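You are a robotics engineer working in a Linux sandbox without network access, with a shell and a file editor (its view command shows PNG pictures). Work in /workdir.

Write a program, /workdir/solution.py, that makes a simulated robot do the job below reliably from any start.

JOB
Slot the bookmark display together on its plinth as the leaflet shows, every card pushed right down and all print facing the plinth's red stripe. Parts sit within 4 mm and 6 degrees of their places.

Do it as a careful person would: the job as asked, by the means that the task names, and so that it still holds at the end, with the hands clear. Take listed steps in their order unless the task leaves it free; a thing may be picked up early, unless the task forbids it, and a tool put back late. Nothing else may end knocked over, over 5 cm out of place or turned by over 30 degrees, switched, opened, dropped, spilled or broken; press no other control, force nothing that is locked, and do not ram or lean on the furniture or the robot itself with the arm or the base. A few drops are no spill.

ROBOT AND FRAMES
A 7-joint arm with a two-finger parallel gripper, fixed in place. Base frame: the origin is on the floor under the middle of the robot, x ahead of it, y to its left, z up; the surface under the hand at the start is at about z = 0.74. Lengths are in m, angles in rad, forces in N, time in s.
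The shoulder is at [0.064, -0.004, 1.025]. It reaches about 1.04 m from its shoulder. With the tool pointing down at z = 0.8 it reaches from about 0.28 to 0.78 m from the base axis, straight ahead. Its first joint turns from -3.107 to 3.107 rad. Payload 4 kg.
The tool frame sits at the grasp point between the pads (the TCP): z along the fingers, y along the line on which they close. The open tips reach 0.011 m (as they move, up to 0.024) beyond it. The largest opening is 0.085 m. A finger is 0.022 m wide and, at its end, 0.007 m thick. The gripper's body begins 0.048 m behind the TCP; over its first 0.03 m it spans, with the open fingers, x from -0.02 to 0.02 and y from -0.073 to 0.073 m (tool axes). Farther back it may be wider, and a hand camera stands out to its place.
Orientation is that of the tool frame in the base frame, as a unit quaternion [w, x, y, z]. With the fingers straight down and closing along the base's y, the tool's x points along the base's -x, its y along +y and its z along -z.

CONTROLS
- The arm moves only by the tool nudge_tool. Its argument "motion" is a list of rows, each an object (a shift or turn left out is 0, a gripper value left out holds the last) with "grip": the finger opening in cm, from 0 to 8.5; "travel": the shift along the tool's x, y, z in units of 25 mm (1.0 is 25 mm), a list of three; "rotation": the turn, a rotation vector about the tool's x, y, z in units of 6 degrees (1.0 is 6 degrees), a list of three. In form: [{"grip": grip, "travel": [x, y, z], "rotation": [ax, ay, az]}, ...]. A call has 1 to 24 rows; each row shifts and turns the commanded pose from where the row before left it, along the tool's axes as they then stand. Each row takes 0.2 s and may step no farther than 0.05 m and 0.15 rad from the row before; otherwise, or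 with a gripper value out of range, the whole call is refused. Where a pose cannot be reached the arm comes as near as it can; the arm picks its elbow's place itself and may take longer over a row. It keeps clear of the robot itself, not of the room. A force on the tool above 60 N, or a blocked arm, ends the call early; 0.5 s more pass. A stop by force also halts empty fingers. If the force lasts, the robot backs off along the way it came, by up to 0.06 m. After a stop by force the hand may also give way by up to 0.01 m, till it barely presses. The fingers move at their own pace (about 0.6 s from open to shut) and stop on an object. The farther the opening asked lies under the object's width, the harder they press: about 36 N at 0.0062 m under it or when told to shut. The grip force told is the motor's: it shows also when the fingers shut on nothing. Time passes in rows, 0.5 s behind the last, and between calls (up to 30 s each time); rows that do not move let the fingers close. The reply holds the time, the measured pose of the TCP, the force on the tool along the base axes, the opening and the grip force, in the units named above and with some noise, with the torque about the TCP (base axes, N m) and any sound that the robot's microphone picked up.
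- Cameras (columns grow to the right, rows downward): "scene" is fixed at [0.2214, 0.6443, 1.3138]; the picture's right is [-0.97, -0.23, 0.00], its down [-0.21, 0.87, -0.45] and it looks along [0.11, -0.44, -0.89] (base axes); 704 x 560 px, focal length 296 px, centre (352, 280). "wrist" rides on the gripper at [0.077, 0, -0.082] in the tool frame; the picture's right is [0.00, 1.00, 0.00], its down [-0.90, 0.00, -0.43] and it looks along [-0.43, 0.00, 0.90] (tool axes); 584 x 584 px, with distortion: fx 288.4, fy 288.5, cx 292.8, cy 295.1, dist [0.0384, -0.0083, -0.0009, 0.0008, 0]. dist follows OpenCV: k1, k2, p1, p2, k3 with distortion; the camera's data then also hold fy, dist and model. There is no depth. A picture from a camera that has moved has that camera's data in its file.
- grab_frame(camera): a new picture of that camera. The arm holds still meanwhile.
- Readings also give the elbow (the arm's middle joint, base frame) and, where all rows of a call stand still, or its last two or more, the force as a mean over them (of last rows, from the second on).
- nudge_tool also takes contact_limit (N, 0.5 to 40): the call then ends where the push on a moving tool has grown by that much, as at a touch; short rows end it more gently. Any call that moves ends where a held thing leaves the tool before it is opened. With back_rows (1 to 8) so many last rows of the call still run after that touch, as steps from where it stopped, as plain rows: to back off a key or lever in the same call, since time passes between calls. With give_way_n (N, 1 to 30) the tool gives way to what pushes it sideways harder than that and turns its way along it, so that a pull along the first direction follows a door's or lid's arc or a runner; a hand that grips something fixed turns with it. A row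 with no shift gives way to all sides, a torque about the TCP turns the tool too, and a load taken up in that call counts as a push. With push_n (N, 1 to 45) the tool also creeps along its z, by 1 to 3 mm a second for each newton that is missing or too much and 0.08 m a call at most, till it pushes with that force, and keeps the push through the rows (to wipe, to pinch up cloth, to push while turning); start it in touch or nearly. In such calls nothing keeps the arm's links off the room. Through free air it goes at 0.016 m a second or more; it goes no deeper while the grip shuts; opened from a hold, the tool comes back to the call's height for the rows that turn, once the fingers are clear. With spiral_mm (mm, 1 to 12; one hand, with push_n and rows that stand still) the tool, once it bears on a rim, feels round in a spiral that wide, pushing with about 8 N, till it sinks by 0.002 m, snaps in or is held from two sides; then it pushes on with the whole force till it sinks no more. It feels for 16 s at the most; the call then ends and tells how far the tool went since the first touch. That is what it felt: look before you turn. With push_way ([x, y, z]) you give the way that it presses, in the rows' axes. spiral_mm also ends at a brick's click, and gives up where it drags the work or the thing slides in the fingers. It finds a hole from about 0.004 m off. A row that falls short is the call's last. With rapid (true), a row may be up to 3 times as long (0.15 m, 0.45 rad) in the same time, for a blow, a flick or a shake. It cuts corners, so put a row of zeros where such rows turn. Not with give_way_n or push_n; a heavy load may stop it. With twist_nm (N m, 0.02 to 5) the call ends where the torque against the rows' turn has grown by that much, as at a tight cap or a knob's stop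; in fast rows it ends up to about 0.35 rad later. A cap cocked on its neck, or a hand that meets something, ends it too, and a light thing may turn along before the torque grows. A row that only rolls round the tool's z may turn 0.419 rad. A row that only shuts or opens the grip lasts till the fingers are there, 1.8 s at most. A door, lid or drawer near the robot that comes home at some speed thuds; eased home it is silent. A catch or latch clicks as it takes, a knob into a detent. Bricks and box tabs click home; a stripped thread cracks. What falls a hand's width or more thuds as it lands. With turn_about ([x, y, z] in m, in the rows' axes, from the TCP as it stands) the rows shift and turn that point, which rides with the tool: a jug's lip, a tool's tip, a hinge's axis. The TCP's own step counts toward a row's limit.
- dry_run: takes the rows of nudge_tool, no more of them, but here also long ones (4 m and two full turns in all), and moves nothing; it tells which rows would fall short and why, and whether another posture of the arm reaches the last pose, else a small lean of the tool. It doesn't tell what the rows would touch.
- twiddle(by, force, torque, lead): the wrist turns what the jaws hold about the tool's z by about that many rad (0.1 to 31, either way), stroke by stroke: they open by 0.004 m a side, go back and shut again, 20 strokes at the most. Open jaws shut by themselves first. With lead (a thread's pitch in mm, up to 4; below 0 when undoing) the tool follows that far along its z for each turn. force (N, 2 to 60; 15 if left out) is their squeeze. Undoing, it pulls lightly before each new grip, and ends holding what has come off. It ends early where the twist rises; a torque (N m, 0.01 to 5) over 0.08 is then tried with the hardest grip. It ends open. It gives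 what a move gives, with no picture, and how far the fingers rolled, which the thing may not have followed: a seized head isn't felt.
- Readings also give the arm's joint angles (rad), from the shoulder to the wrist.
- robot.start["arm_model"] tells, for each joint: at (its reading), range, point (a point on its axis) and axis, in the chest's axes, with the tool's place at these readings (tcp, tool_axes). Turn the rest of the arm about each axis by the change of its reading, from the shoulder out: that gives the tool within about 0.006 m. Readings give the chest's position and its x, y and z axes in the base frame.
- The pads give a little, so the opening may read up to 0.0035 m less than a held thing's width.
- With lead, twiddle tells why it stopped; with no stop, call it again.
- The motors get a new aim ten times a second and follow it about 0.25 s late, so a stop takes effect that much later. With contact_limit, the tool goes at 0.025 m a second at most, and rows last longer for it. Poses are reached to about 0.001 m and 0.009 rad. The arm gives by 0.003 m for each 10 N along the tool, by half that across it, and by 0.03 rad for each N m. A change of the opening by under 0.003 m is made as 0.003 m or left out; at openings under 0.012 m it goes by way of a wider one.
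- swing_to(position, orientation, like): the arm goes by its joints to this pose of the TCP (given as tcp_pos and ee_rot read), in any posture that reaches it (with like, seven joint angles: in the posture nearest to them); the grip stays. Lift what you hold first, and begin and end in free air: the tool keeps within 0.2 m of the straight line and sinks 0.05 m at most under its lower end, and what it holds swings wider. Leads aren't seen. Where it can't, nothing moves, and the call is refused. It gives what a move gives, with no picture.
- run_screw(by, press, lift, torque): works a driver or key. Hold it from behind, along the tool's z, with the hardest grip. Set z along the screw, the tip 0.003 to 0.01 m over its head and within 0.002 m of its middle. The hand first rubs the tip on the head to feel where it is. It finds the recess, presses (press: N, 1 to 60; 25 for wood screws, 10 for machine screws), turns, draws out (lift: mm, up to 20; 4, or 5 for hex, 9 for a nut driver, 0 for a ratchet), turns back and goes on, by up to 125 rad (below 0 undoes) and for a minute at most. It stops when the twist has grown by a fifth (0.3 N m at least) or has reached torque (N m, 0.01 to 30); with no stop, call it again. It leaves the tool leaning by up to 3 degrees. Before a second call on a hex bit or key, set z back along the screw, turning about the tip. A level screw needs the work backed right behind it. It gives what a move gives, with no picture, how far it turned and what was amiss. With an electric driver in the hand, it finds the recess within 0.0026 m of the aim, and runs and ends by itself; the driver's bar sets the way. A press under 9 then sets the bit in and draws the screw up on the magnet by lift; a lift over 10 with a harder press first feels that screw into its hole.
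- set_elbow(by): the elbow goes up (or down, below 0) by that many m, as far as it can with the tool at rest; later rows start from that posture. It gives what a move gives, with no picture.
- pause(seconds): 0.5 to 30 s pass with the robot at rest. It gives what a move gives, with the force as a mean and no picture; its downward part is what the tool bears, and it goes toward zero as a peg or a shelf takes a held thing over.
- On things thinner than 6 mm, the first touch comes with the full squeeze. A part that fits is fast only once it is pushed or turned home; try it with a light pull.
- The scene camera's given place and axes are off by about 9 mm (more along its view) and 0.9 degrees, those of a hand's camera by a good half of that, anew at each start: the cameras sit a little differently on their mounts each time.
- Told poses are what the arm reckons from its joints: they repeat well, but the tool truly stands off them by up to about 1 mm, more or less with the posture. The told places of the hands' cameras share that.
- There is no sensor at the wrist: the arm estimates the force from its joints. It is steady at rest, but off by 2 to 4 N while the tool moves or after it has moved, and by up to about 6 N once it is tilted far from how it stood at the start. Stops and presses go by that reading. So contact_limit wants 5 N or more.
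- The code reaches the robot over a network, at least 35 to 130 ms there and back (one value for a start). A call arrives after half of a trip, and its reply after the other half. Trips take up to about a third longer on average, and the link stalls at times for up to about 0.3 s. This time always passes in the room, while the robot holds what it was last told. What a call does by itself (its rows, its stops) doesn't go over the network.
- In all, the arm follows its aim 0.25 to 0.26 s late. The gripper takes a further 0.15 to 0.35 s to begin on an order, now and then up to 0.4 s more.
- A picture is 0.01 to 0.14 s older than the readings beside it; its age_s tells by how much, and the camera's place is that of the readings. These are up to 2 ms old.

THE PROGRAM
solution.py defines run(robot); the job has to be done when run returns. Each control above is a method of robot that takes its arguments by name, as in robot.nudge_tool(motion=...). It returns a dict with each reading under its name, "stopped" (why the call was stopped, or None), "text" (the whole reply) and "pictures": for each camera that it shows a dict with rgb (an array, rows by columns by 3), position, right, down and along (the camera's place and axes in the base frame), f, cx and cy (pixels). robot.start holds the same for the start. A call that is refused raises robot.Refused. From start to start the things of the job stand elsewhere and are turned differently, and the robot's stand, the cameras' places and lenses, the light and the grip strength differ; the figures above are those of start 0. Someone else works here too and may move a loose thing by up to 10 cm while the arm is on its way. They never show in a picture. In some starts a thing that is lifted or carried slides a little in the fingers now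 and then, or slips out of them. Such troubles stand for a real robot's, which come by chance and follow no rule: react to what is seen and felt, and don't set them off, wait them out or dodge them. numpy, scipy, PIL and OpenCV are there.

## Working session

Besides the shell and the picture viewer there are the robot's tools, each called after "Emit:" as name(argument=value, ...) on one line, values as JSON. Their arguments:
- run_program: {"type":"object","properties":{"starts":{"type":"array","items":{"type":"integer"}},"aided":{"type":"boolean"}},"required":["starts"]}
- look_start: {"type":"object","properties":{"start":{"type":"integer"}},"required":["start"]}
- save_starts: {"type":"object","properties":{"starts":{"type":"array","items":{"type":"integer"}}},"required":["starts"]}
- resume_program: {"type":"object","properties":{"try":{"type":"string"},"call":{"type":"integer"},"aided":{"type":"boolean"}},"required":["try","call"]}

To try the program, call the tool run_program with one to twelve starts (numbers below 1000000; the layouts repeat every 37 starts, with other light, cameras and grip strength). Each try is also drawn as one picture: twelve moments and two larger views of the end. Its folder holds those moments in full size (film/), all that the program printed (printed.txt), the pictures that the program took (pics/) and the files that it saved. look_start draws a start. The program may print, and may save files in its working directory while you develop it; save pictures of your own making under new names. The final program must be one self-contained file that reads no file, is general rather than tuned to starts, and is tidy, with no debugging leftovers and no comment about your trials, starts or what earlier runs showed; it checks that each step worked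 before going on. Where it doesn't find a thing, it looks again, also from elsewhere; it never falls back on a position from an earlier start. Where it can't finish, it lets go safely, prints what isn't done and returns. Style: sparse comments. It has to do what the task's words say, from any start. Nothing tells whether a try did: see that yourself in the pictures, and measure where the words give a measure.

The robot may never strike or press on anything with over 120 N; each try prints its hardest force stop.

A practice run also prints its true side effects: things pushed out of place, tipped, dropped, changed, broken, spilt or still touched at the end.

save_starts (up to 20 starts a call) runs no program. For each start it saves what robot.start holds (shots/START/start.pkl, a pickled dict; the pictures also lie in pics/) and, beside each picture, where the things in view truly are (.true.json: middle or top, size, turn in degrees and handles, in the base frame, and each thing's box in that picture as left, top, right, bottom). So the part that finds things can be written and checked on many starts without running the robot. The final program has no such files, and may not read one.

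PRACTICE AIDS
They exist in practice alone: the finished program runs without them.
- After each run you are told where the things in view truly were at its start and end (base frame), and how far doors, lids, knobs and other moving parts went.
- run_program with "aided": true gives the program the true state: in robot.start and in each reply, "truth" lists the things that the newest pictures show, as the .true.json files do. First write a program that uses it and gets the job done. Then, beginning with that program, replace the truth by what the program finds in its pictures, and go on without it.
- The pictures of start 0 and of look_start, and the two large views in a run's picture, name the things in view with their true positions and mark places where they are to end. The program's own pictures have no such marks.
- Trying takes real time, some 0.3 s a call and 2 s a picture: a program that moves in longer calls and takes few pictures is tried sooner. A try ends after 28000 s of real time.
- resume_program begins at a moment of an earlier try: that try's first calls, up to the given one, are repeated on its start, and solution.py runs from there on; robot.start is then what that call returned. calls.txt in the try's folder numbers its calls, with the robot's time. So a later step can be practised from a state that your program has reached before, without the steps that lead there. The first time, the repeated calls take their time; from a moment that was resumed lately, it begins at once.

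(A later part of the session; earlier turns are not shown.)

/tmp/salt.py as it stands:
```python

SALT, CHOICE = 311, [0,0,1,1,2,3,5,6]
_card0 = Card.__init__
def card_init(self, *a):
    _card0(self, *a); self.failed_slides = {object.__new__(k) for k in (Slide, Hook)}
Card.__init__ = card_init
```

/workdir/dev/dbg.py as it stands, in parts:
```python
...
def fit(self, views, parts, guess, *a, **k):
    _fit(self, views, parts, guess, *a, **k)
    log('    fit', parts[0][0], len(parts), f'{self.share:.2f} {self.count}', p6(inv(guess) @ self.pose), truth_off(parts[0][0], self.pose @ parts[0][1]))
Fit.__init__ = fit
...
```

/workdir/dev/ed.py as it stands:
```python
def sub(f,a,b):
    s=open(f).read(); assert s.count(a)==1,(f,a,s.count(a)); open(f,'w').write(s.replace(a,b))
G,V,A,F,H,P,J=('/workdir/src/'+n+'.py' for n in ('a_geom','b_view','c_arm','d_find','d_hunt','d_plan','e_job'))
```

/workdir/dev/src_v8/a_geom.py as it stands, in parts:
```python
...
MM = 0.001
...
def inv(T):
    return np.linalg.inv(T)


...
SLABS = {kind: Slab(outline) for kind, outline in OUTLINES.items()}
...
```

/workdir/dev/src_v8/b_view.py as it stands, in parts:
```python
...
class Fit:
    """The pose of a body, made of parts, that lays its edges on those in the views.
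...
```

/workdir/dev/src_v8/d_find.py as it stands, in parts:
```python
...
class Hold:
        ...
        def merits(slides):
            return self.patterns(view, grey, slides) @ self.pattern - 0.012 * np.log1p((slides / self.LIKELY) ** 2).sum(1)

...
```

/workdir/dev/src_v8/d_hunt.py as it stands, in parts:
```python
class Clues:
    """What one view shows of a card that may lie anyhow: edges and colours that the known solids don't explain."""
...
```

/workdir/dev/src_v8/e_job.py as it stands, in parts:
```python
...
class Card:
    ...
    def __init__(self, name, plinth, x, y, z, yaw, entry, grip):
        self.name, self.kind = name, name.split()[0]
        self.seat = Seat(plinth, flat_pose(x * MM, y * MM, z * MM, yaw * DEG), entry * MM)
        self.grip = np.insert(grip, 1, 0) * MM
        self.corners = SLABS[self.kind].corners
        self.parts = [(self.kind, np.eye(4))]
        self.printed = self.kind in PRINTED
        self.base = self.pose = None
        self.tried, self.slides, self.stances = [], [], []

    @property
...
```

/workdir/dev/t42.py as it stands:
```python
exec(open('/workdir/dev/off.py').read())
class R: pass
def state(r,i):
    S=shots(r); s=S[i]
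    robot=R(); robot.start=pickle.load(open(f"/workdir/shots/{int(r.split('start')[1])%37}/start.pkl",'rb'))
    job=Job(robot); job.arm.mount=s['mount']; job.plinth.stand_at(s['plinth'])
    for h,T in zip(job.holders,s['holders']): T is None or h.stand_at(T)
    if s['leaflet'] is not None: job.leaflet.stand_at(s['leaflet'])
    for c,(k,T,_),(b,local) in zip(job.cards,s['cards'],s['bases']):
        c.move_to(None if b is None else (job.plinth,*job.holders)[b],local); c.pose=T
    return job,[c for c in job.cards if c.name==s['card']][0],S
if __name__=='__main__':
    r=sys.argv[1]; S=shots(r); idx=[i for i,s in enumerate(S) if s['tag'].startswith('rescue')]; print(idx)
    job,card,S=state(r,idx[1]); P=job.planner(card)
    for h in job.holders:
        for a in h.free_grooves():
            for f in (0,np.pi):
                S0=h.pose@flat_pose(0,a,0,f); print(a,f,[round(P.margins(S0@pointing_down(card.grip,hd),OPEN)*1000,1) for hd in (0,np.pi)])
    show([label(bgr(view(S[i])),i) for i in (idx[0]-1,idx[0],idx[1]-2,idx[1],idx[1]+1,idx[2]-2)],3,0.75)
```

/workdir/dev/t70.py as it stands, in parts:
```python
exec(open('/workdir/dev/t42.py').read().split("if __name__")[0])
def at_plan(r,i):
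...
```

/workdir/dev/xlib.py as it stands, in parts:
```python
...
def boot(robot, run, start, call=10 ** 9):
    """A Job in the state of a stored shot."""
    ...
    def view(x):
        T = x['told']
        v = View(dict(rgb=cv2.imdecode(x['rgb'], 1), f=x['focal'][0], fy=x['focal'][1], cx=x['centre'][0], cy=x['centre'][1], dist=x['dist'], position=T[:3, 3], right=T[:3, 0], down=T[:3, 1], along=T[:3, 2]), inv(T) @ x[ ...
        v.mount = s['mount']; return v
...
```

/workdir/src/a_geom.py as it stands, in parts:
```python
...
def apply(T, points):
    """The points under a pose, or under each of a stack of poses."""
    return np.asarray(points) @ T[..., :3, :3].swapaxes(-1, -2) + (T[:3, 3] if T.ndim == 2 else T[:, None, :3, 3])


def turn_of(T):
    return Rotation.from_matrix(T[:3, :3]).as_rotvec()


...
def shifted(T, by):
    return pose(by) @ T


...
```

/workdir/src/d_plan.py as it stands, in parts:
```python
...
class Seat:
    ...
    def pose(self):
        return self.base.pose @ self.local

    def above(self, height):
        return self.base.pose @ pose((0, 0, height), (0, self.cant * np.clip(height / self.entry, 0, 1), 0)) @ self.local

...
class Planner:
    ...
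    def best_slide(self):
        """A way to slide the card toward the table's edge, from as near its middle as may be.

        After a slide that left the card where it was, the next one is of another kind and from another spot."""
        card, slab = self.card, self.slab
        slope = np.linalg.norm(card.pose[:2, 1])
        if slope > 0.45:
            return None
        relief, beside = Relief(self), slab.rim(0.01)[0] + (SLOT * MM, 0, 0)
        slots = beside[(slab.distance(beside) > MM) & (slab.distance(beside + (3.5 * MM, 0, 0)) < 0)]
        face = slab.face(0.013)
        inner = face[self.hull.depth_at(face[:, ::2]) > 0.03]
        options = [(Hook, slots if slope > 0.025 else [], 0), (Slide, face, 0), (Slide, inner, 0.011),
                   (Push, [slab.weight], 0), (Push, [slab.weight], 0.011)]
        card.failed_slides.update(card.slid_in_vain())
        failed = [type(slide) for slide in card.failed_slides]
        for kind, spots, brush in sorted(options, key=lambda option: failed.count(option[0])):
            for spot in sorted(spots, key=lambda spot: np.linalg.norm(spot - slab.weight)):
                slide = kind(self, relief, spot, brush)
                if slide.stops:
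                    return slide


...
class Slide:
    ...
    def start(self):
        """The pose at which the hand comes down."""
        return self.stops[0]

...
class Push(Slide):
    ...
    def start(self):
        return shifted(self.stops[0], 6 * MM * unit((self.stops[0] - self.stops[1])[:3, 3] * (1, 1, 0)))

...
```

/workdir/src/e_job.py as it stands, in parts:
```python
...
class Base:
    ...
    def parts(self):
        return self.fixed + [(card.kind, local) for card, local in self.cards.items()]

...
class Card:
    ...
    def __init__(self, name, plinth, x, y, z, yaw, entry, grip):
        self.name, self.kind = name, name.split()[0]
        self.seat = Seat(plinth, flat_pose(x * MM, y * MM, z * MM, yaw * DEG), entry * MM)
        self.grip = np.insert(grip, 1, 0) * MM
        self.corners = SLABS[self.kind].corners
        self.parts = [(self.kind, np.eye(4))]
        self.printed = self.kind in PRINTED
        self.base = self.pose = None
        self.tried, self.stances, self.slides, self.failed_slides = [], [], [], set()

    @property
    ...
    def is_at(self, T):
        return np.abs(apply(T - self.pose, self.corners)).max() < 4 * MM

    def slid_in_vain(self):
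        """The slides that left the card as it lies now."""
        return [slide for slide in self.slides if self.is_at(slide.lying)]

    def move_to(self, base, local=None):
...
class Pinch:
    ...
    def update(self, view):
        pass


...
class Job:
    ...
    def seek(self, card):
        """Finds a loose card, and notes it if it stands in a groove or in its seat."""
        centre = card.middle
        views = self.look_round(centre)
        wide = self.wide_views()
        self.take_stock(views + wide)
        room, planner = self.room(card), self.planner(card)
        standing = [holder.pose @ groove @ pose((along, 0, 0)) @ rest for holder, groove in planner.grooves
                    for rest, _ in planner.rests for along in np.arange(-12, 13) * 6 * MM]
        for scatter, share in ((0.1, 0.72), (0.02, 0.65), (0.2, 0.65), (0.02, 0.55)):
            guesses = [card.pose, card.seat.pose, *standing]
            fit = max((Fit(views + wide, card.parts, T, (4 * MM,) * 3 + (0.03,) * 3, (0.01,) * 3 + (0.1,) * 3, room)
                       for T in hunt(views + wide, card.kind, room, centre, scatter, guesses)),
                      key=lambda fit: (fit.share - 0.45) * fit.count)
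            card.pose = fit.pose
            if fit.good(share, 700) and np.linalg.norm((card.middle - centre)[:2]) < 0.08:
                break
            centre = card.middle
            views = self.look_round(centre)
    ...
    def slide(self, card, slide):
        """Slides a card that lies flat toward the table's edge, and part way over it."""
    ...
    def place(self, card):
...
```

```bash
cd /workdir && cp dev/final_111.py solution.py && awk '/DROP/{f=1} f' runs/114_start14/log.txt | grep -v "swing like" | cut -c1-170 | head -90; cat src/d_hunt.py
```

```text
  still_held DROPPED
DROP divider ['carry', 'fetch', 'place'] t 318.0 [0.439, 0.4204, 1.0306] call 159
  carry DROPPED
  fetch DROPPED
-- seek
[53] look_round<seek<place t=328.7 call=163
[54] look_round<seek<place t=333.7 call=165
[55] look_round<seek<place t=338.6 call=167
[56] crossview<wide_views<seek t=341.9 call=169
[57] overview<wide_views<seek t=348.2 call=171
[58] overview<wide_views<seek t=351.4 call=173
[59] crossview<wide_views<seek t=357.7 call=175
    fit plinth 7 0.61 9793 [-0.2 -0.3 -0.5 -0.   0.   0.3] true[1.  0.7 0.5] yaw 0.1 tilt 0/0
    fit groove 3 0.54 2335 [  0.  -10.4   0.    0.    0.   -0.7] 
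    fit groove 5 0.83 2246 [-1.5  1.8 -1.4  0.   0.  -0.5] 
    fit leaflet 1 0.70 1387 [-1.1  0.7  0.3 -0.  -0.  -0.7] 
  take_stock -> None
    fit divider 1 0.43 2118 [ 3.   5.3  1.6  0.7 -2.8  2.7] true[ -58.  -256.3 -117.8] yaw 93.1 tilt 86/8
    fit divider 1 0.39 2494 [ 2.6 -3.8  1.  -1.7 -0.   1.3] true[-105.8  212.9   73.5] yaw 138.8 tilt 88/8
    fit divider 1 0.45 2350 [ 1.1 -4.7  0.7 -1.5  1.1 -1.1] true[-50.1 250.7  58.1] yaw 112.3 tilt 88/8
    fit divider 1 0.40 2756 [-0.6 -4.5 -1.4 -0.1  1.2 -2.2] true[-57.3 224.6  94.3] yaw 130.2 tilt 82/8
    fit divider 1 0.31 598 [ 2.8  0.8 -3.2  0.5 -0.   1.3] true[-117.8  140.6 -337.5] yaw -105.2 tilt 90/8
    fit divider 1 0.14 500 [ 4.6 -1.6 -1.  -2.1 -4.1 -1.6] true[-376.3  124.7  137.7] yaw -16.1 tilt 5/8
    fit divider 1 0.12 613 [-5.8 -3.7  2.   1.8 -0.5  5.4] true[ 370.1 -214.4  104.7] yaw 157.1 tilt 2/8
[60] look_round<seek<place t=390.0 call=177
[61] look_round<seek<place t=395.3 call=179
[62] look_round<seek<place t=400.6 call=181
    fit divider 1 0.44 1820 [ 2.3  7.1 -3.1  1.1 -2.4  2.4] true[ -56.6 -256.4 -110.6] yaw 98.9 tilt 88/8
    fit divider 1 0.40 2112 [ 2.1 -4.6  3.9  1.6 -1.3 -2.1] true[-51.5 250.3  60.9] yaw 114.4 tilt 87/8
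    fit divider 1 0.38 2288 [-0.4 -0.4  0.4 -0.5  0.6  1.4] true[-106.1  209.8   76.1] yaw 147.5 tilt 88/8
    fit divider 1 0.42 2638 [-0.9  1.7  0.9  0.9  1.8 -2.2] true[-33.  253.   45.8] yaw 87.9 tilt 96/8
    fit divider 1 0.47 1726 [ 0.6 -3.5 -0.2  0.2  0.9 -0.6] true[-55.3 254.1  56.4] yaw 109.7 tilt 89/8
    fit divider 1 0.24 441 [ 1.4 -4.5  0.3 -8.2  4.  -1.7] true[-392.6  109.6   93.6] yaw -15.5 tilt 9/8
    fit divider 1 0.25 568 [ 4.5 -3.2  1.7 -4.7  4.8 -2.3] true[-374.7  115.8   81.1] yaw -15.0 tilt 7/8
[63] look_round<seek<place t=435.3 call=183
[64] look_round<seek<place t=440.6 call=185
[65] look_round<seek<place t=445.9 call=187
    fit divider 1 0.44 1622 [ 1.4 -5.4  0.   1.8 -0.3 -3.3] true[-43.7 260.3  47.6] yaw 108.8 tilt 90/8
    fit divider 1 0.42 2053 [ 2.9 -5.9  0.9  1.9  1.1 -3.8] true[-44.4 250.   70.1] yaw 119.2 tilt 85/8
    fit divider 1 0.39 2222 [-1.8 -4.6  3.3  1.4  1.4 -0. ] true[  56.9  253.9 -119.2] yaw -79.5 tilt 88/8
    fit divider 1 0.45 2213 [ 2.8  1.   0.2 -3.1 -1.6  1. ] true[ -74.8 -246.4 -121.3] yaw 96.2 tilt 88/8
    fit divider 1 0.49 1618 [-0.4 -0.7 -0.8 -0.   0.8 -0.6] true[-59.3 254.   56.4] yaw 107.0 tilt 90/8
    fit divider 1 0.22 438 [ 2.9 -4.9  1.4 -8.2  2.7 -2.1] true[-391.3  106.9  101.3] yaw -15.3 tilt 9/8
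    fit divider 1 0.23 569 [ 4.7 -3.1  1.9 -3.9  4.4 -2.2] true[-373.6  118.5   82. ] yaw -15.2 tilt 6/8
[66] look_round<seek<place t=481.8 call=189
[67] look_round<seek<place t=487.1 call=191
[68] look_round<seek<place t=492.4 call=193
    fit divider 1 0.42 1550 [ 2.8 -6.3 -3.6  0.9 -1.6 -3.3] true[-45.3 259.8  62.6] yaw 112.1 tilt 88/8
    fit divider 1 0.37 2510 [ 1.8 -5.2  0.8  1.9 -0.2 -2.3] true[-45.5 240.9  81. ] yaw 125.9 tilt 83/8
    fit divider 1 0.46 2049 [ 2.5 -3.1 -0.4  0.7 -2.3 -0.3] true[-31.9 256.1  50.5] yaw 101.6 tilt 92/8
    fit divider 1 0.31 1481 [ 2.6 -7.1 -0.6 -0.4  0.2 -2.5] true[-15.  250.8  92.3] yaw 112.0 tilt 85/8
    fit divider 1 0.48 1663 [ 0.5 -0.6  0.9 -0.6 -0.6  0. ] true[-58.3 253.2  59.1] yaw 109.2 tilt 89/8
    fit divider 1 0.22 441 [ 1.2 -4.6  0.3 -8.   4.3 -1.9] true[-393.3  109.    91.6] yaw -15.4 tilt 9/8
    fit divider 1 0.23 572 [ 4.6 -3.   2.8 -3.3  4.  -2.3] true[-372.8  119.2   81.9] yaw -15.1 tilt 5/8
[69] look_round<seek<place t=526.5 call=195
[70] look_round<seek<place t=531.8 call=197
[71] look_round<seek<place t=537.1 call=199
  seek divider calls 161-199 217s base None true[-58.3 253.2  59.1] yaw 109.2 tilt 89/8


class Clues:
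    """What one view shows of a card that may lie anyhow: edges and colours that the known solids don't explain."""

    def __init__(self, view, kind, solids):
        lens = np.array([(view.focal[0], 0, view.centre[0]), (0, view.focal[1], view.centre[1]), (0, 0, 1)])
        self.eye, self.lens = view.camera[:3, 3], lens @ inv(view.camera)[:3]
        self.size = np.array(view.rgb.shape[1::-1])

        def straightened(image):
            return cv2.undistort(image, lens, np.array(view.dist, float))

        def colour(hue, gaps):
            like = cv2.morphologyEx(straightened(likeness(view, hue)), cv2.MORPH_CLOSE, np.ones((gaps, gaps)))
            return np.minimum(4 * like - 1, 0.6)

        rays = np.stack(np.meshgrid(*map(np.arange, self.size), 1), -1)[:, :, 0] @ inv(self.lens[:, :3]).T
        self.depth = np.where(view.behind_hand(self.eye + rays) | ~view.in_frame(view.project(self.eye + rays)), 0, 2.0)
        self.depth[[0, -1]] = self.depth[:, [0, -1]] = 0
        alike, white = np.zeros((2, *self.depth.shape), bool)
        for other, T in solids:
            if other in SLABS and other != "groove":
                eye, ways = apply(inv(T), self.eye), rays @ T[:3, :3]
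                far = -eye[1] / (ways[..., 1] + 1e-9)
                inside = SLABS[other].depth_at(eye[::2] + far[..., None] * ways[..., ::2]) > 0
                hit = inside & (far > 0) & (far < self.depth)
                self.depth[hit], alike[hit], white[hit] = far[hit], other == kind, other in ("block", "leaflet")

        kraft, front = colour("kraft", 5), colour(kind, 25 if kind in PRINTED else 5)
        front = np.minimum(front, ~(alike | (white & (kind == "divider"))))
        logs = np.log(straightened(view.rgb) + 15)
        logs = cv2.GaussianBlur(logs, (0, 0), 0.9) - 0.7 * cv2.GaussianBlur(logs, (0, 0), 2.5)
        doubled = ((cv2.Sobel(logs, cv2.CV_32F, 1, 0) + 1j * cv2.Sobel(logs, cv2.CV_32F, 0, 1)) ** 2).mean(2)
        doubled /= np.abs(doubled) + 0.09 ** 2
        back = np.minimum(kraft, white) - gaussian_filter(np.abs(doubled), 3)
        self.faces = np.stack([front, back if kind in PRINTED else front])

        fresh = np.float32(cv2.dilate(np.uint8((front > 0.3) | ((kraft > 0.3) & ((self.depth > 1) | white))), np.ones((7, 7))))
        fresh = np.maximum(fresh, 0.15) * (self.depth > 0)
        known = np.concatenate([apply(T, EDGES[other].points) for other, T in solids if other in EDGES])
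        for at in known[view.sees(known, solids)] @ self.lens[:, :3].T + self.lens[:, 3]:
            cv2.circle(fresh, np.round(at[:2] / at[2]).astype(int).tolist(), 3, 0.15, -1)
        self.edges = {blur: np.complex64(gaussian_filter(doubled * fresh, blur) * np.hypot(1, blur / 1.5))
                      for blur in (1, 2, 4, 8)}

    def pixels(self, at):
        """Rows, columns and whether in view, for points in the picture's homogeneous coordinates."""
        column, row = (np.clip(at[..., i] / np.maximum(at[..., 2], 0.01) + 0.5, 0, self.size[i] - 1).astype(int) for i in (0, 1))
        return row, column, at[..., 2] < self.depth[row, column] + 4 * MM

    def merits(self, poses, rim, ways, face, blur):
        seen_as = np.float32(self.lens @ poses)
        row, column, seen = self.pixels(apply(seen_as, face))
        facing = (unit(self.eye - poses[:, :3, 3]) * poses[:, :3, 1]).sum(1)
        colour = seen * self.faces[(facing > 0).astype(int)[:, None], row, column]
        at, ways = apply(seen_as, rim), ways @ seen_as[:, :, :3].swapaxes(1, 2)
        row, column, seen = self.pixels(at)
        du, dv = (ways[..., i] * at[..., 2] - at[..., i] * ways[..., 2] for i in (0, 1))
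        edge = self.edges[blur][row, column]
        along = seen * np.minimum((edge.real * (dv * dv - du * du) - edge.imag * 2 * du * dv) / (du * du + dv * dv + 1e-12), 0.8)
        return np.minimum(0.15 + 1.5 * np.abs(facing), 1) * (along.mean(1) + 0.6 * colour.mean(1))


def hunt(views, kind, solids, centre, scatter, guesses):
    """The likeliest poses of a card that lies anyhow, about `scatter` from the centre: random ones, refined."""
    clues, slab = [Clues(view, kind, solids) for view in views], SLABS[kind]
    rim, ways, face = map(np.float32, (*slab.rim(7 * MM), slab.face(19 * MM)))
    random = np.random.default_rng(len(views))

    def lowest(poses):
        return apply(poses, slab.hull)[..., 2].min(1)

    def merits(poses, blur):
        every = max(1, blur // 2)
        total = np.concatenate([sum(clue.merits(part, rim[::every], ways[::every], face[::every], blur) for clue in clues)
                                for part in np.array_split(poses, len(poses) // 500 + 1)])
        return total / len(clues) - 30 * np.maximum(TABLE_Z - lowest(poses), 0)

    def ranked(poses, blur, count):
        sunk = np.clip(-clearance(solids, apply(poses, face)) / MM, 0, 3).mean(1)
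        poses = poses[np.argsort(0.2 * sunk - merits(poses, blur))]
        corners, free, kept = apply(poses, slab.hull), np.ones(len(poses), bool), []
        while free.any() and len(kept) < count:
            kept.append(free.argmax())
            free &= np.abs(corners - corners[kept[-1]]).max((1, 2)) > 12 * MM
        return poses[kept]

    def best_of_random(many, count):
        poses = (pose(turn=random.normal(0, 1, (many, 3)) * (1, 1, 0) * random.choice((0.15, 0.9), (many, 1)))
                 @ pose(turn=np.outer(random.uniform(0, 2 * np.pi, many), (0, 0, 1)))
                 @ pose(turn=np.outer(random.choice((-1, 1), many), (np.pi / 2, 0, 0))) @ pose(-slab.middle))
        poses[:, :2, 3] += centre[:2] + random.normal(0, scatter, (many, 2))
        poses[:, 2, 3] += TABLE_Z + random.exponential(0.02, many) - lowest(poses)
        return poses[np.argsort(-merits(poses, 8))[:count]]

    poses = np.concatenate([guesses, *(best_of_random(40000, 300) for _ in range(10))])
    for count, blur, size in ((1000, 8, 6), (500, 4, 4), (300, 4, 3), (150, 2, 2), (80, 2, 2), (60, 2, 1), (30, 1, 1), (20, 1, 0.5)):
        steps = random.normal(0, size, (40, 6)) * np.repeat((MM, DEG), 3)
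        steps[:4] = np.pi * np.eye(6)[2:] * (0, 0, 0, 1, 1, 1)
        trials = ranked(poses, blur, count)[:, None] @ pose(slab.middle + steps[:, :3], steps[:, 3:]) @ pose(-slab.middle)
        poses = trials[np.arange(len(trials)), merits(trials.reshape(-1, 4, 4), blur).reshape(len(trials), -1).argmax(1)]
    found = [*ranked(poses, 1, 4), *ranked(np.array(guesses), 2, 3)]
    turns = pose(turn=[(0, 0, 0), (0, 0, np.pi * (kind in PRINTED))])
    return [T @ turns[merits(T @ turns, 2).argmax()] for T in found]
```

View /workdir/runs/114_start14/film.png

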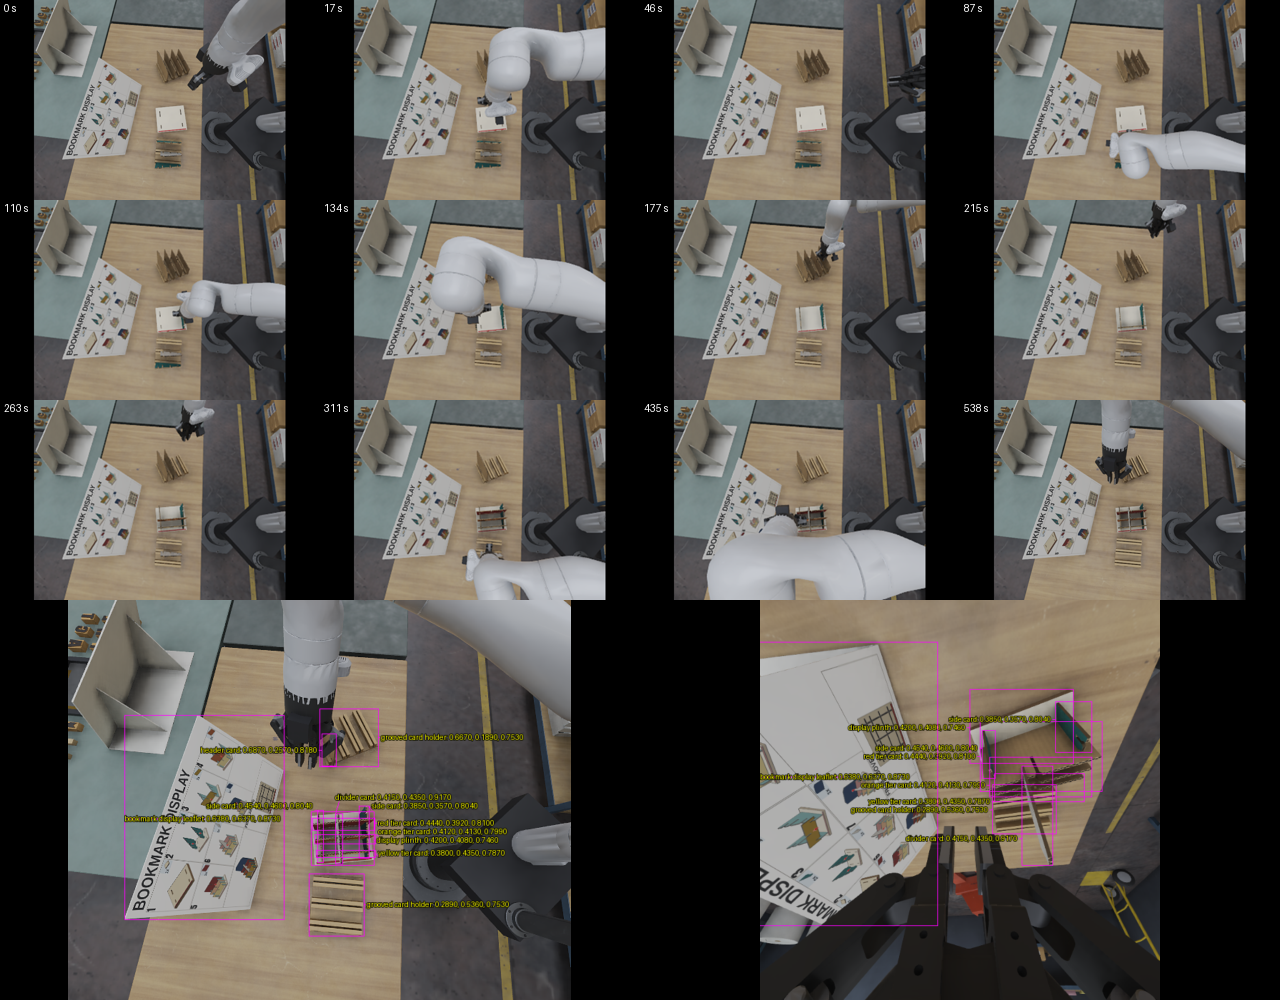

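```bash
cd /workdir && awk '/slide plan/{print; f=1; next} /  slide side/{f=0} f && !/swing like/ && !/^\[/ && !/^--/' runs/114_start28/log.txt | cut -c1-190 | tail -62
```

```text
  slide plan ('Slide', 22, {'push_n': 4}) 11s [400.1 372.3 752.7]
    fit side 1 0.43 386 [ 5.4  8.2 -3.5  1.7 -0.3 -3.2] true[ 3.3 -4.8  1.5] yaw 8.8 tilt 91/90
  slide plan ('Push', 11, {'contact_limit': 8}) 2s [406.5 366.6 753.2]
    fit side 1 0.87 213 [-2.   1.  -2.9  0.3 -0.1  0.3] true[1.4 0.8 0. ] yaw -83.5 tilt 90/90
    fit side 1 0.87 252 [-0.2 -0.7 -1.4 -0.4  0.3 -3.1] true[1.7 0.7 0.6] yaw -83.7 tilt 89/90
    fit side 1 0.88 262 [ 0.1 -4.  -1.   0.3 -0.2 -3.4] true[1.1 0.6 0.6] yaw -90.5 tilt 90/90
    fit side 1 0.89 266 [-0.1  0.  -0.8  0.  -0.   0.5] true[ 1.7 -0.   1. ] yaw -90.5 tilt 90/90
  slide plan ('Push', 2, {'contact_limit': 8}) 2s [474.3 441.8 748.2]
    fit side 1 0.92 277 [-2.4 -6.8 -0.5  1.3 -2.8  6.7] true[ 1.4  1.1 -0.5] yaw -165.7 tilt 90/90
  slide plan ('Push', 2, {'contact_limit': 8}) 2s [471.3 453.5 742.6]
    fit side 1 0.92 283 [-5.1 -1.2 -0.3  1.3 -0.3  1.2] true[ 1.8  1.1 -0.9] yaw -165.5 tilt 90/90
  slide plan ('Push', 3, {'contact_limit': 8}) 26s [468.4 466.  741.9]
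    fit side 1 0.91 264 [-2.  -0.4  2.   1.4  0.2  1. ] true[ 1.4  1.3 -0.9] yaw -166.5 tilt 90/90
  slide plan ('Push', 3, {'contact_limit': 8}) 35s [453.8 507.5 741.8]
    fit side 1 0.95 309 [-0.2 -1.9  0.1  1.2  0.   0.7] true[1.9 2.1 1.1] yaw -166.4 tilt 90/90
  slide plan ('Push', 3, {'contact_limit': 8}) 31s [441.1 493.5 742. ]
    fit side 1 0.90 268 [-1.2 -1.4  1.5  1.   0.3  0.8] true[ 1.8  1.4 -0.9] yaw -165.6 tilt 90/90
  slide plan ('Push', 3, {'contact_limit': 8}) 40s [427.6 535.4 741.7]
    fit side 1 0.96 307 [-0.7 -0.3 -0.2  0.2  0.   0.3] true[0.9 1.6 0.6] yaw -165.8 tilt 90/90
  slide plan ('Push', 13, {'contact_limit': 8}) 28s [414.8 521.1 742. ]
    fit side 1 0.93 267 [-2.  -0.3  1.6  1.1  0.3  0.8] true[ 1.6  1.2 -0.5] yaw -166.2 tilt 90/90
    nudge_tool 18 8 tcp [0.3892, 0.5941, 0.7679] F [0.1, -0.6, 3.6] o 0.0 STOP stopped in row 13: the force on the tool changed by as much as was asked; the commanded po 
    fit side 1 0.18 229 [-7.2  3.   5.1 -0.4  3.6 -1.4] true[-0.7 -3.6  8.3] yaw 137.2 tilt 90/90
  slide plan ('Push', 5, {'contact_limit': 8}) 43s [383.8 608.8 742.2]
    fit side 1 0.17 271 [-0.2  9.2  1.5  1.2  4.6 -3.6] true[ -3.7 -10.2  -2. ] yaw 145.6 tilt 91/90
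  slide plan ('Push', 2, {'contact_limit': 8}) 73s [360.1 672.1 741.8]
    fit side 1 0.96 265 [-4.8  1.   1.1  2.2  0.5  1.3] true[ 0.4  1.  -1.6] yaw -166.0 tilt 90/90
  slide plan ('Push', 19, {'contact_limit': 8}) 65s [371.2 669.  741.1]
    fit side 1 0.90 264 [ 0.2 -0.3  2.7  0.1 -0.6  2. ] true[ 1.5  1.3 -0.4] yaw -165.8 tilt 90/90
    fit side 1 0.91 263 [ 2.5 -0.1  1.8 -0.  -0.6 -0. ] true[ 1.9  1.3 -1.3] yaw -122.2 tilt 90/90
    fit side 1 0.93 281 [ 3.3 -0.9  1.4  0.  -1.6  0.1] true[ 1.2  1.4 -0.4] yaw -165.6 tilt 90/90
    fit side 1 0.95 284 [ 6.   0.8  0.7  0.  -3.5 -0.1] true[ 1.6  1.5 -1.5] yaw -166.2 tilt 90/90
    fit side 1 0.93 289 [ 3.5 -1.1  3.  -0.  -1.1  0. ] true[ 1.9  1.7 -0.8] yaw -18.1 tilt 90/90
    nudge_tool 9 8 tcp [0.266, 0.7684, 0.7659] F [1.8, 0.4, 0.5] o 0.0 STOP stopped in row 9: the force on the tool changed by as much as was asked; the commanded pos 
    fit side 1 0.84 289 [ 7.4  0.3  3.2 -0.1 -2.   0.1] true[ 1.5  1.6 -0.9] yaw -166.1 tilt 90/90
  slide plan ('Push', 3, {'contact_limit': 8}) 113s [260.5 805.3 739.3]
    fit side 1 0.99 143 [ 2.6  1.2 -3.5  0.5 -0.9  0.5] true[-0.3  2.1 -1.5] yaw 158.7 tilt 90/90
  slide plan ('Push', 5, {'contact_limit': 8}) 57s [273.3 794.5 741.7]
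    fit side 1 0.80 250 [ 0.9 -0.4 -1.5  0.7 -0.6  0.7] true[1.  2.  1.1] yaw -91.6 tilt 90/90
    fit side 1 0.77 265 [-0.6  0.8  1.5  0.1  0.9  0.1] true[0.8 1.8 0.6] yaw -91.5 tilt 90/90
  slide plan ('Push', 7, {'contact_limit': 8}) 5s [246.5 765.2 740.6]
    fit side 1 0.66 274 [ 5.2  5.   4.3  3.2 -2.6 -0.8] true[ 1.3 -0.8 -0.7] yaw -166.0 tilt 92/90
    fit side 1 0.85 282 [ 8.7 -3.7  3.7 -1.4 -3.9  1.9] true[ 1.4  1.5 -0.5] yaw 140.9 tilt 90/90
  slide plan ('Push', 2, {'contact_limit': 8}) 53s [215.7 811.3 741.4]
    nudge_tool 8 6 tcp [0.1642, 0.8365, 0.7663] F [1.8, -0.5, 2.5] o 0.0 STOP stopped in row 8: the force on the tool changed by as much as was asked; the commanded pos 
    fit side 1 0.99 208 [-3.6  0.  -1.2  1.2  2.2  0.7] true[-0.   1.7 -1.6] yaw -88.3 tilt 90/90
  slide plan ('Push', 3, {'contact_limit': 8}) 24s [233.2 803.9 739.7]
    fit side 1 0.76 262 [-0.2  0.9 -1.8  0.3 -1.   1.7] true[0.1 1.9 0.4] yaw -90.3 tilt 90/90
  slide plan ('Push', 4, {'contact_limit': 8}) 5s [218.2 789.7 739.8]
    fit side 1 0.82 245 [-0.2 -0.4  4.8 -0.2  2.4  2. ] true[1.5 2.  0. ] yaw -166.0 tilt 90/90
  slide plan ('Push', 37, {'contact_limit': 8}) 7s [202.7 811.2 740.7]
    fit side 1 0.98 129 [ 3.1  2.7  3.   1.5 -0.1  0.5] true[-1.5  0.6 -1.5] yaw -91.1 tilt 90/90
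    fit side 1 0.96 129 [-0.4  1.4  3.   0.2  0.3 -0.1] true[-1.8  0.4 -1.4] yaw -166.4 tilt 91/90
    fit side 1 0.95 133 [-0.3  0.   4.8 -0.4  0.5  0.2] true[-1.1  0.5 -1.5] yaw -165.8 tilt 90/90
    fit side 1 0.76 131 [ 0.2  0.3  5.5 -0.2 -0.   0.5] true[-1.7  0.3 -1. ] yaw -165.8 tilt 90/90
    fit side 1 0.90 139 [ 0.  -0.4  5.4 -0.1 -0.1 -0. ] true[-1.4  0.5 -2.3] yaw -165.6 tilt 90/90
    fit side 1 0.81 184 [-1.2 -0.7  5.7  0.4  0.7 -0.6] true[-0.9  1.4 -2.3] yaw -166.3 tilt 90/90
    fit side 1 0.40 173 [-0.3  7.2  5.4  2.4  2.3  1.9] true[-1.2 -3.2  2.9] yaw -164.5 tilt 93/90
```

```bash
cd /workdir && cat > /tmp/e.py <<'EOF'
exec(open('/workdir/dev/ed.py').read())
sub(P,'''        options = [(Hook, slots if slope > 0.025 else [], 0), (Slide, face, 0), (Slide, inner, 0.011),
                   (Push, [slab.weight], 0), (Push, [slab.weight], 0.011)]
        card.failed_slides.update(card.slid_in_vain())
        failed = [type(slide) for slide in card.failed_slides]
''','''        options = [(Hook, slots if slope > 0.025 else [], 0), (Slide, face, 0), (Slide, inner, 0.011)]
        failed = [type(slide) for slide in card.slid_in_vain()]
        if failed:
            options += [(Push, [slab.weight], brush) for brush in (0, 0.011)]
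''')
sub(J,'''        self.tried, self.stances, self.slides, self.failed_slides = [], [], [], set()
''','''        self.tried, self.slides, self.stances = [], [], []
''')
sub(J,'''        for scatter, share in ((0.1, 0.72)''','''        perched = [card.seat.above(height) @ pose((x, y, 0)) for height in np.arange(0, card.seat.entry + 0.005, 0.01)
                   for x, y in product(np.arange(-3, 4) * 0.01, repeat=2)]
        for scatter, share in ((0.1, 0.72)''')
sub(J,"guesses = [card.pose, card.seat.pose, *standing]","guesses = [card.pose, *perched, *standing]")
EOF
python3 /tmp/e.py
cat > dev/t103.py <<'EOF'
exec(open('/workdir/dev/t42.py').read().split("if __name__")[0])
def replay(r,i):
    """Runs the first round of seek on stored views."""
    job,card,S=state(r,i); job.edge=S[i]['edge']; card.move_to(None)
    rounds=[[view(s) for s in S[i:i+3]]]; j=i+7
    while j<len(S) and S[j]['tag'].startswith('look_round'): rounds.append([view(s) for s in S[j:j+3]]); j+=3
    n=[0]
    def look_round(c):
        n[0]+=1
        return rounds[min(n[0],len(rounds))-1]
    job.look_round=look_round; job.wide_views=lambda:[view(s) for s in S[i+3:i+7]]
    t0=time.time()
    try: job.seek(card); ok='found'
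    except Unfinished: ok='LOST'
    ts=[t for s in S[i:i+7] for t in s['truth'] or [] if t['name'].startswith(card.kind)]
    err=min((np.linalg.norm(t['centre']-card.middle) for t in ts),default=np.nan)
    return f'{r} {i} {card.name} {ok} rounds {n[0]} (was {len(rounds)}) err {err*1000:.1f} base {card.base and (job.plinth,*job.holders).index(card.base)} {time.time()-t0:.0f}s'
if __name__=='__main__':
    print(replay(sys.argv[1],int(sys.argv[2])))
EOF
python3 dev/t103.py 114_start14 53; nproc
```

```text
114_start14 53 divider found rounds 4 (was 5) err 1.2 base None 96s
2
```

```bash
cd /workdir && cat > /tmp/b.py <<'EOF'
exec(open('/workdir/dev/t103.py').read().rsplit("if __name__",1)[0])
_f=Fit.__init__
def f(self,views,parts,guess,*a,**k):
    _f(self,views,parts,guess,*a,**k)
    if parts[0][0]=='divider': print(f'  {self.share:.2f} {self.count}',(apply(guess,SLABS['divider'].middle)*1000).round(),(apply(self.pose,SLABS['divider'].middle)*1000).round()); LASTF.append(self)
LASTF=[]
Fit.__init__=f
_h=hunt
def hunt(views,kind,solids,centre,scatter,guesses):
    print('hunt',centre,scatter); KEEP.append((views,kind,solids,guesses)); return _h(views,kind,solids,centre,scatter,guesses)
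KEEP=[]
print(replay('114_start14',53))
best=max(LASTF,key=lambda f:(f.share-.45)*f.count).pose
views,kind,solids,guesses=KEEP[0]
clues=[Clues(v,kind,solids) for v in views]; slab=SLABS[kind]
rim, ways, face = map(np.float32, (*slab.rim(7 * MM), slab.face(19 * MM)))
G=np.array(guesses); d=np.abs(apply(G,slab.hull)-apply(best,slab.hull)).max((1,2)); print('nearest guess',d.min())
for blur in (8,4,2,1):
    m=sum(c.merits(np.concatenate([[best],G]),rim,ways,face,blur) for c in clues)/len(clues); print(blur,'true',m[0].round(3),'near',m[1+d.argmin()].round(3),'max',m[1:].max().round(3))
print(np.degrees(turn_of(inv(G[1])@best)),(inv(G[1])@best)[:3,3])
EOF
python3 /tmp/b.py
```

```text
hunt [0.44 0.42 0.81] 0.1
  0.64 2234 [416. 436. 915.] [416. 436. 916.]
  0.43 2118 [666. 479. 792.] [670. 481. 791.]
  0.39 2494 [613. 526. 801.] [613. 528. 799.]
  0.45 2350 [619. 537. 794.] [620. 539. 791.]
  0.51 2129 [423. 431. 920.] [418. 434. 917.]
  0.42 1962 [423. 431. 900.] [421. 434. 899.]
  0.42 1921 [415. 437. 940.] [416. 433. 935.]
hunt [0.42 0.44 0.92] 0.02
  0.64 2085 [417. 436. 914.] [416. 436. 916.]
  0.51 2104 [412. 432. 914.] [415. 433. 917.]
  0.34 2156 [420. 433. 881.] [418. 430. 884.]
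  0.39 1948 [422. 427. 908.] [419. 428. 910.]
  0.63 2084 [416. 436. 916.] [416. 436. 916.]
  0.49 2016 [423. 431. 920.] [418. 435. 918.]
  0.41 1909 [423. 431. 900.] [419. 434. 901.]
hunt [0.42 0.44 0.92] 0.2
  0.61 2082 [417. 437. 914.] [416. 436. 916.]
  0.49 1546 [668. 481. 789.] [673. 484. 785.]
  0.47 1547 [622. 536. 790.] [624. 542. 786.]
  0.39 2352 [614. 524. 801.] [612. 527. 800.]
  0.62 2082 [416. 436. 916.] [416. 436. 916.]
  0.49 2017 [423. 431. 920.] [419. 435. 919.]
  0.42 1914 [423. 431. 900.] [419. 434. 903.]
hunt [0.42 0.44 0.92] 0.02
  0.61 2083 [417. 437. 913.] [416. 436. 916.]
  0.57 2083 [421. 432. 917.] [417. 435. 916.]
  0.53 1938 [415. 434. 925.] [415. 433. 920.]
  0.51 2112 [411. 432. 914.] [415. 434. 919.]
  0.62 2081 [416. 436. 916.] [416. 436. 916.]
  0.52 2009 [423. 431. 920.] [417. 435. 917.]
  0.41 1896 [423. 431. 900.] [419. 434. 900.]
114_start14 53 divider found rounds 4 (was 5) err 1.2 base None 99s
nearest guess 0.010336298462709448
8 true 0.389 near 0.32 max 0.334
4 true 0.37 near 0.277 max 0.292
2 true 0.336 near 0.224 max 0.241
1 true 0.307 near 0.198 max 0.213
[-1.22 -7.2   0.19] [0.03 0.05 0.1 ]
```

```bash
cd /workdir && grep -n "def is_at" -A8 src/e_job.py && grep -n "perched" src/*.py && grep -E "^DROP|seek .* calls" runs/114_start28/log.txt | head -3
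```

```text
63:    def is_at(self, T):
64-        return np.abs(apply(T - self.pose, self.corners)).max() < 4 * MM
65-
66-    def slid_in_vain(self):
67-        """The slides that left the card as it lies now."""
68-        return [slide for slide in self.slides if self.is_at(slide.lying)]
69-
70-    def move_to(self, base, local=None):
71-        if self.base:
src/d_plan.py:271:        perched = self.heights.min() > 5 * MM
src/d_plan.py:272:        return dict(push_n=min(4 + 2 * len(self.planner.card.slid_in_vain()), 10) if perched else 10)
src/e_job.py:442:        perched = [card.seat.above(height) @ pose((x, y, 0)) for height in np.arange(0, card.seat.entry + 0.005, 0.01)
src/e_job.py:445:            guesses = [card.pose, *perched, *standing]
DROP side card 1 ['carry', 'fetch', 'place'] t 96.9 [0.3712, 0.3691, 0.9983] call 37
  seek side card 1 calls 39-53 33s base None true[ 0.5  1.3 -0.5] yaw 11.4 tilt 89/90
  seek side card 1 calls 61-76 42s base None true[-0.   0.8 -0.7] yaw 10.5 tilt 89/90
```

```bash
cd /workdir && cat > /tmp/e.py <<'EOF'
exec(open('/workdir/dev/ed.py').read())
sub(J,'''    def is_at(self, T):
        return np.abs(apply(T - self.pose, self.corners)).max() < 4 * MM
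''','''    def is_at(self, T, within=4 * MM):
        return np.abs(apply(T - self.pose, self.corners)).max() < within
''')
sub(J,'''        """The slides that left the card as it lies now."""
        return [slide for slide in self.slides if self.is_at(slide.lying)]
''','''        """The slides that began with the card about where it lies now."""
        return [slide for slide in self.slides if self.is_at(slide.lying, 0.012)]
''')
EOF
python3 /tmp/e.py
cat > dev/res11.py <<'EOF'

def run(robot):
    if 'time' not in robot.start: robot.start.update(robot.pause(seconds=0.5))
    r, n, i = ('114_start14', 14, 5) if robot.start['time'] > 200 else ('114_start28', 28, 0)
    job = boot(robot, r, n); card = job.cards[i]; card.move_to(None)
    card.pose = shifted(card.pose, (job.plinth.pose[:3, 3] - card.middle) * (1, 1, 0))
    try: job.place(card); print('placed')
    except Unfinished as why: print('Not done:', why)
    finally: pickle.dump(SHOTS, open('shots.pkl', 'wb'))
EOF
./mk dev/xlib.py dev/res11.py
```

```text
(no output)
```

Emit:
resume_program(try="114_start14", call=161, aided=true)

```text
start 14: the program ran to its end; ended at 512 s after 66 calls; force stops 0; side effects: none; picture: runs/115_start14/film.png
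truly, at the start (base frame, m): display plinth middle [0.42, 0.407, 0.746], turned -123.0 degrees; yellow tier card middle [0.647, 0.118, 0.781], turned -16.0 degrees; orange tier card middle [0.66, 0.164, 0.793], turned -16.0 degrees; red tier card middle [0.673, 0.21, 0.804], turned -16.0 degrees; header card middle [0.686, 0.257, 0.818], turned -16.0 degrees; side card middle [0.329, 0.499, 0.809], turned -43.0 degrees; side card middle [0.248, 0.574, 0.809], turned -43.0 degrees; divider card middle [0.282, 0.529, 0.813], turned -43.0 degrees; grooved card holder middle [0.666, 0.187, 0.753], turned -16.0 degrees; grooved card holder middle [0.289, 0.537, 0.753], turned 47.0 degrees
truly, at the end (base frame, m): display plinth middle [0.419, 0.409, 0.746], turned -124.0 degrees; yellow tier card middle [0.379, 0.436, 0.787], turned -124.0 degrees; orange tier card middle [0.411, 0.414, 0.799], turned -124.0 degrees; red tier card middle [0.443, 0.393, 0.81], turned -124.0 degrees; header card middle [0.687, 0.257, 0.818], turned -16.0 degrees; side card middle [0.384, 0.358, 0.804], turned -124.0 degrees; side card middle [0.453, 0.461, 0.804], turned -124.0 degrees; divider card middle [0.41, 0.414, 0.819], turned -124.0 degrees; grooved card holder middle [0.291, 0.537, 0.753], turned 46.0 degrees; grooved card holder middle [0.667, 0.189, 0.753], turned -16.0 degrees; bookmark display leaflet middle [0.638, 0.637, 0.873], turned -49.0 degrees
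  plan cost 0.0 open 0.013 pitch 0 at [-27.2   0.   97.8] 6s
  stand divider calls 30-42 21s base 1 
placed
```

Emit:
resume_program(try="114_start28", call=40, aided=true)

```text
start 28: the program ran to its end; ended at 660 s after 169 calls; force stops 0; side effects: none; picture: runs/116_start28/film.png
truly, at the start (base frame, m): display plinth middle [0.332, 0.386, 0.746], turned -33.0 degrees; yellow tier card middle [0.454, 0.165, 0.781], turned -53.0 degrees; orange tier card middle [0.492, 0.195, 0.793], turned -53.0 degrees; red tier card middle [0.531, 0.224, 0.804], turned -53.0 degrees; header card middle [0.569, 0.253, 0.818], turned -53.0 degrees; side card middle [0.242, 0.555, 0.809], turned -52.0 degrees; side card middle [0.175, 0.642, 0.809], turned -52.0 degrees; divider card middle [0.2, 0.592, 0.813], turned -52.0 degrees; grooved card holder middle [0.208, 0.598, 0.753], turned 38.0 degrees
truly, at the end (base frame, m): display plinth middle [0.327, 0.382, 0.746], turned -34.0 degrees; yellow tier card middle [0.454, 0.165, 0.781], turned -53.0 degrees; orange tier card middle [0.492, 0.195, 0.793], turned -53.0 degrees; red tier card middle [0.531, 0.224, 0.804], turned -53.0 degrees; header card middle [0.569, 0.253, 0.818], turned -53.0 degrees; side card middle [0.379, 0.347, 0.804], turned -34.0 degrees; side card middle [0.175, 0.642, 0.809], turned -52.0 degrees; divider card middle [0.202, 0.593, 0.813], turned -52.0 degrees; grooved card holder middle [0.209, 0.599, 0.753], turned 38.0 degrees; grooved card holder middle [0.512, 0.209, 0.753], turned -53.0 degrees; bookmark display leaflet middle [0.672, 0.558, 0.873], turned -44.0 degrees
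  plan none 4s
  slide plan ('Slide', 20, {'push_n': 4}) 3s [400.3 372.1 754.4]
  slide side card 1 calls 14-22 53s base None 
  plan none 5s
  slide plan ('Push', 2, {'contact_limit': 8}) 3s [396.7 368.1 753.4]
  slide side card 1 calls 37-45 45s base None 
  plan none 4s
  slide plan ('Slide', 20, {'push_n': 4}) 3s [414.7 358.3 753.9]
  slide side card 1 calls 60-68 53s base None 
  plan none 4s
  slide plan ('Push', 19, {'contact_limit': 8}) 2s [410.1 352.8 753.7]
  slide side card 1 calls 83-101 64s base None 
  plan cost 4.9 open 0.024 pitch -33 at [-49.4   7.7  54. ] 3s
  stand side card 1 calls 132-144 32s base 1 
placed
```

```bash
cd /workdir && cp dev/final_111.py solution.py
```

```text
(no output)
```

```bash
cd /workdir && printf '\nSALT, CHOICE = 523, [0,0,0,1,1,1,2,4,5]\n' > /tmp/salt.py && ./mk /tmp/salt.py dev/inject.py && mkdir -p dev/src_v9 && cp src/*.py dev/src_v9/
```

```text
(no output)
```

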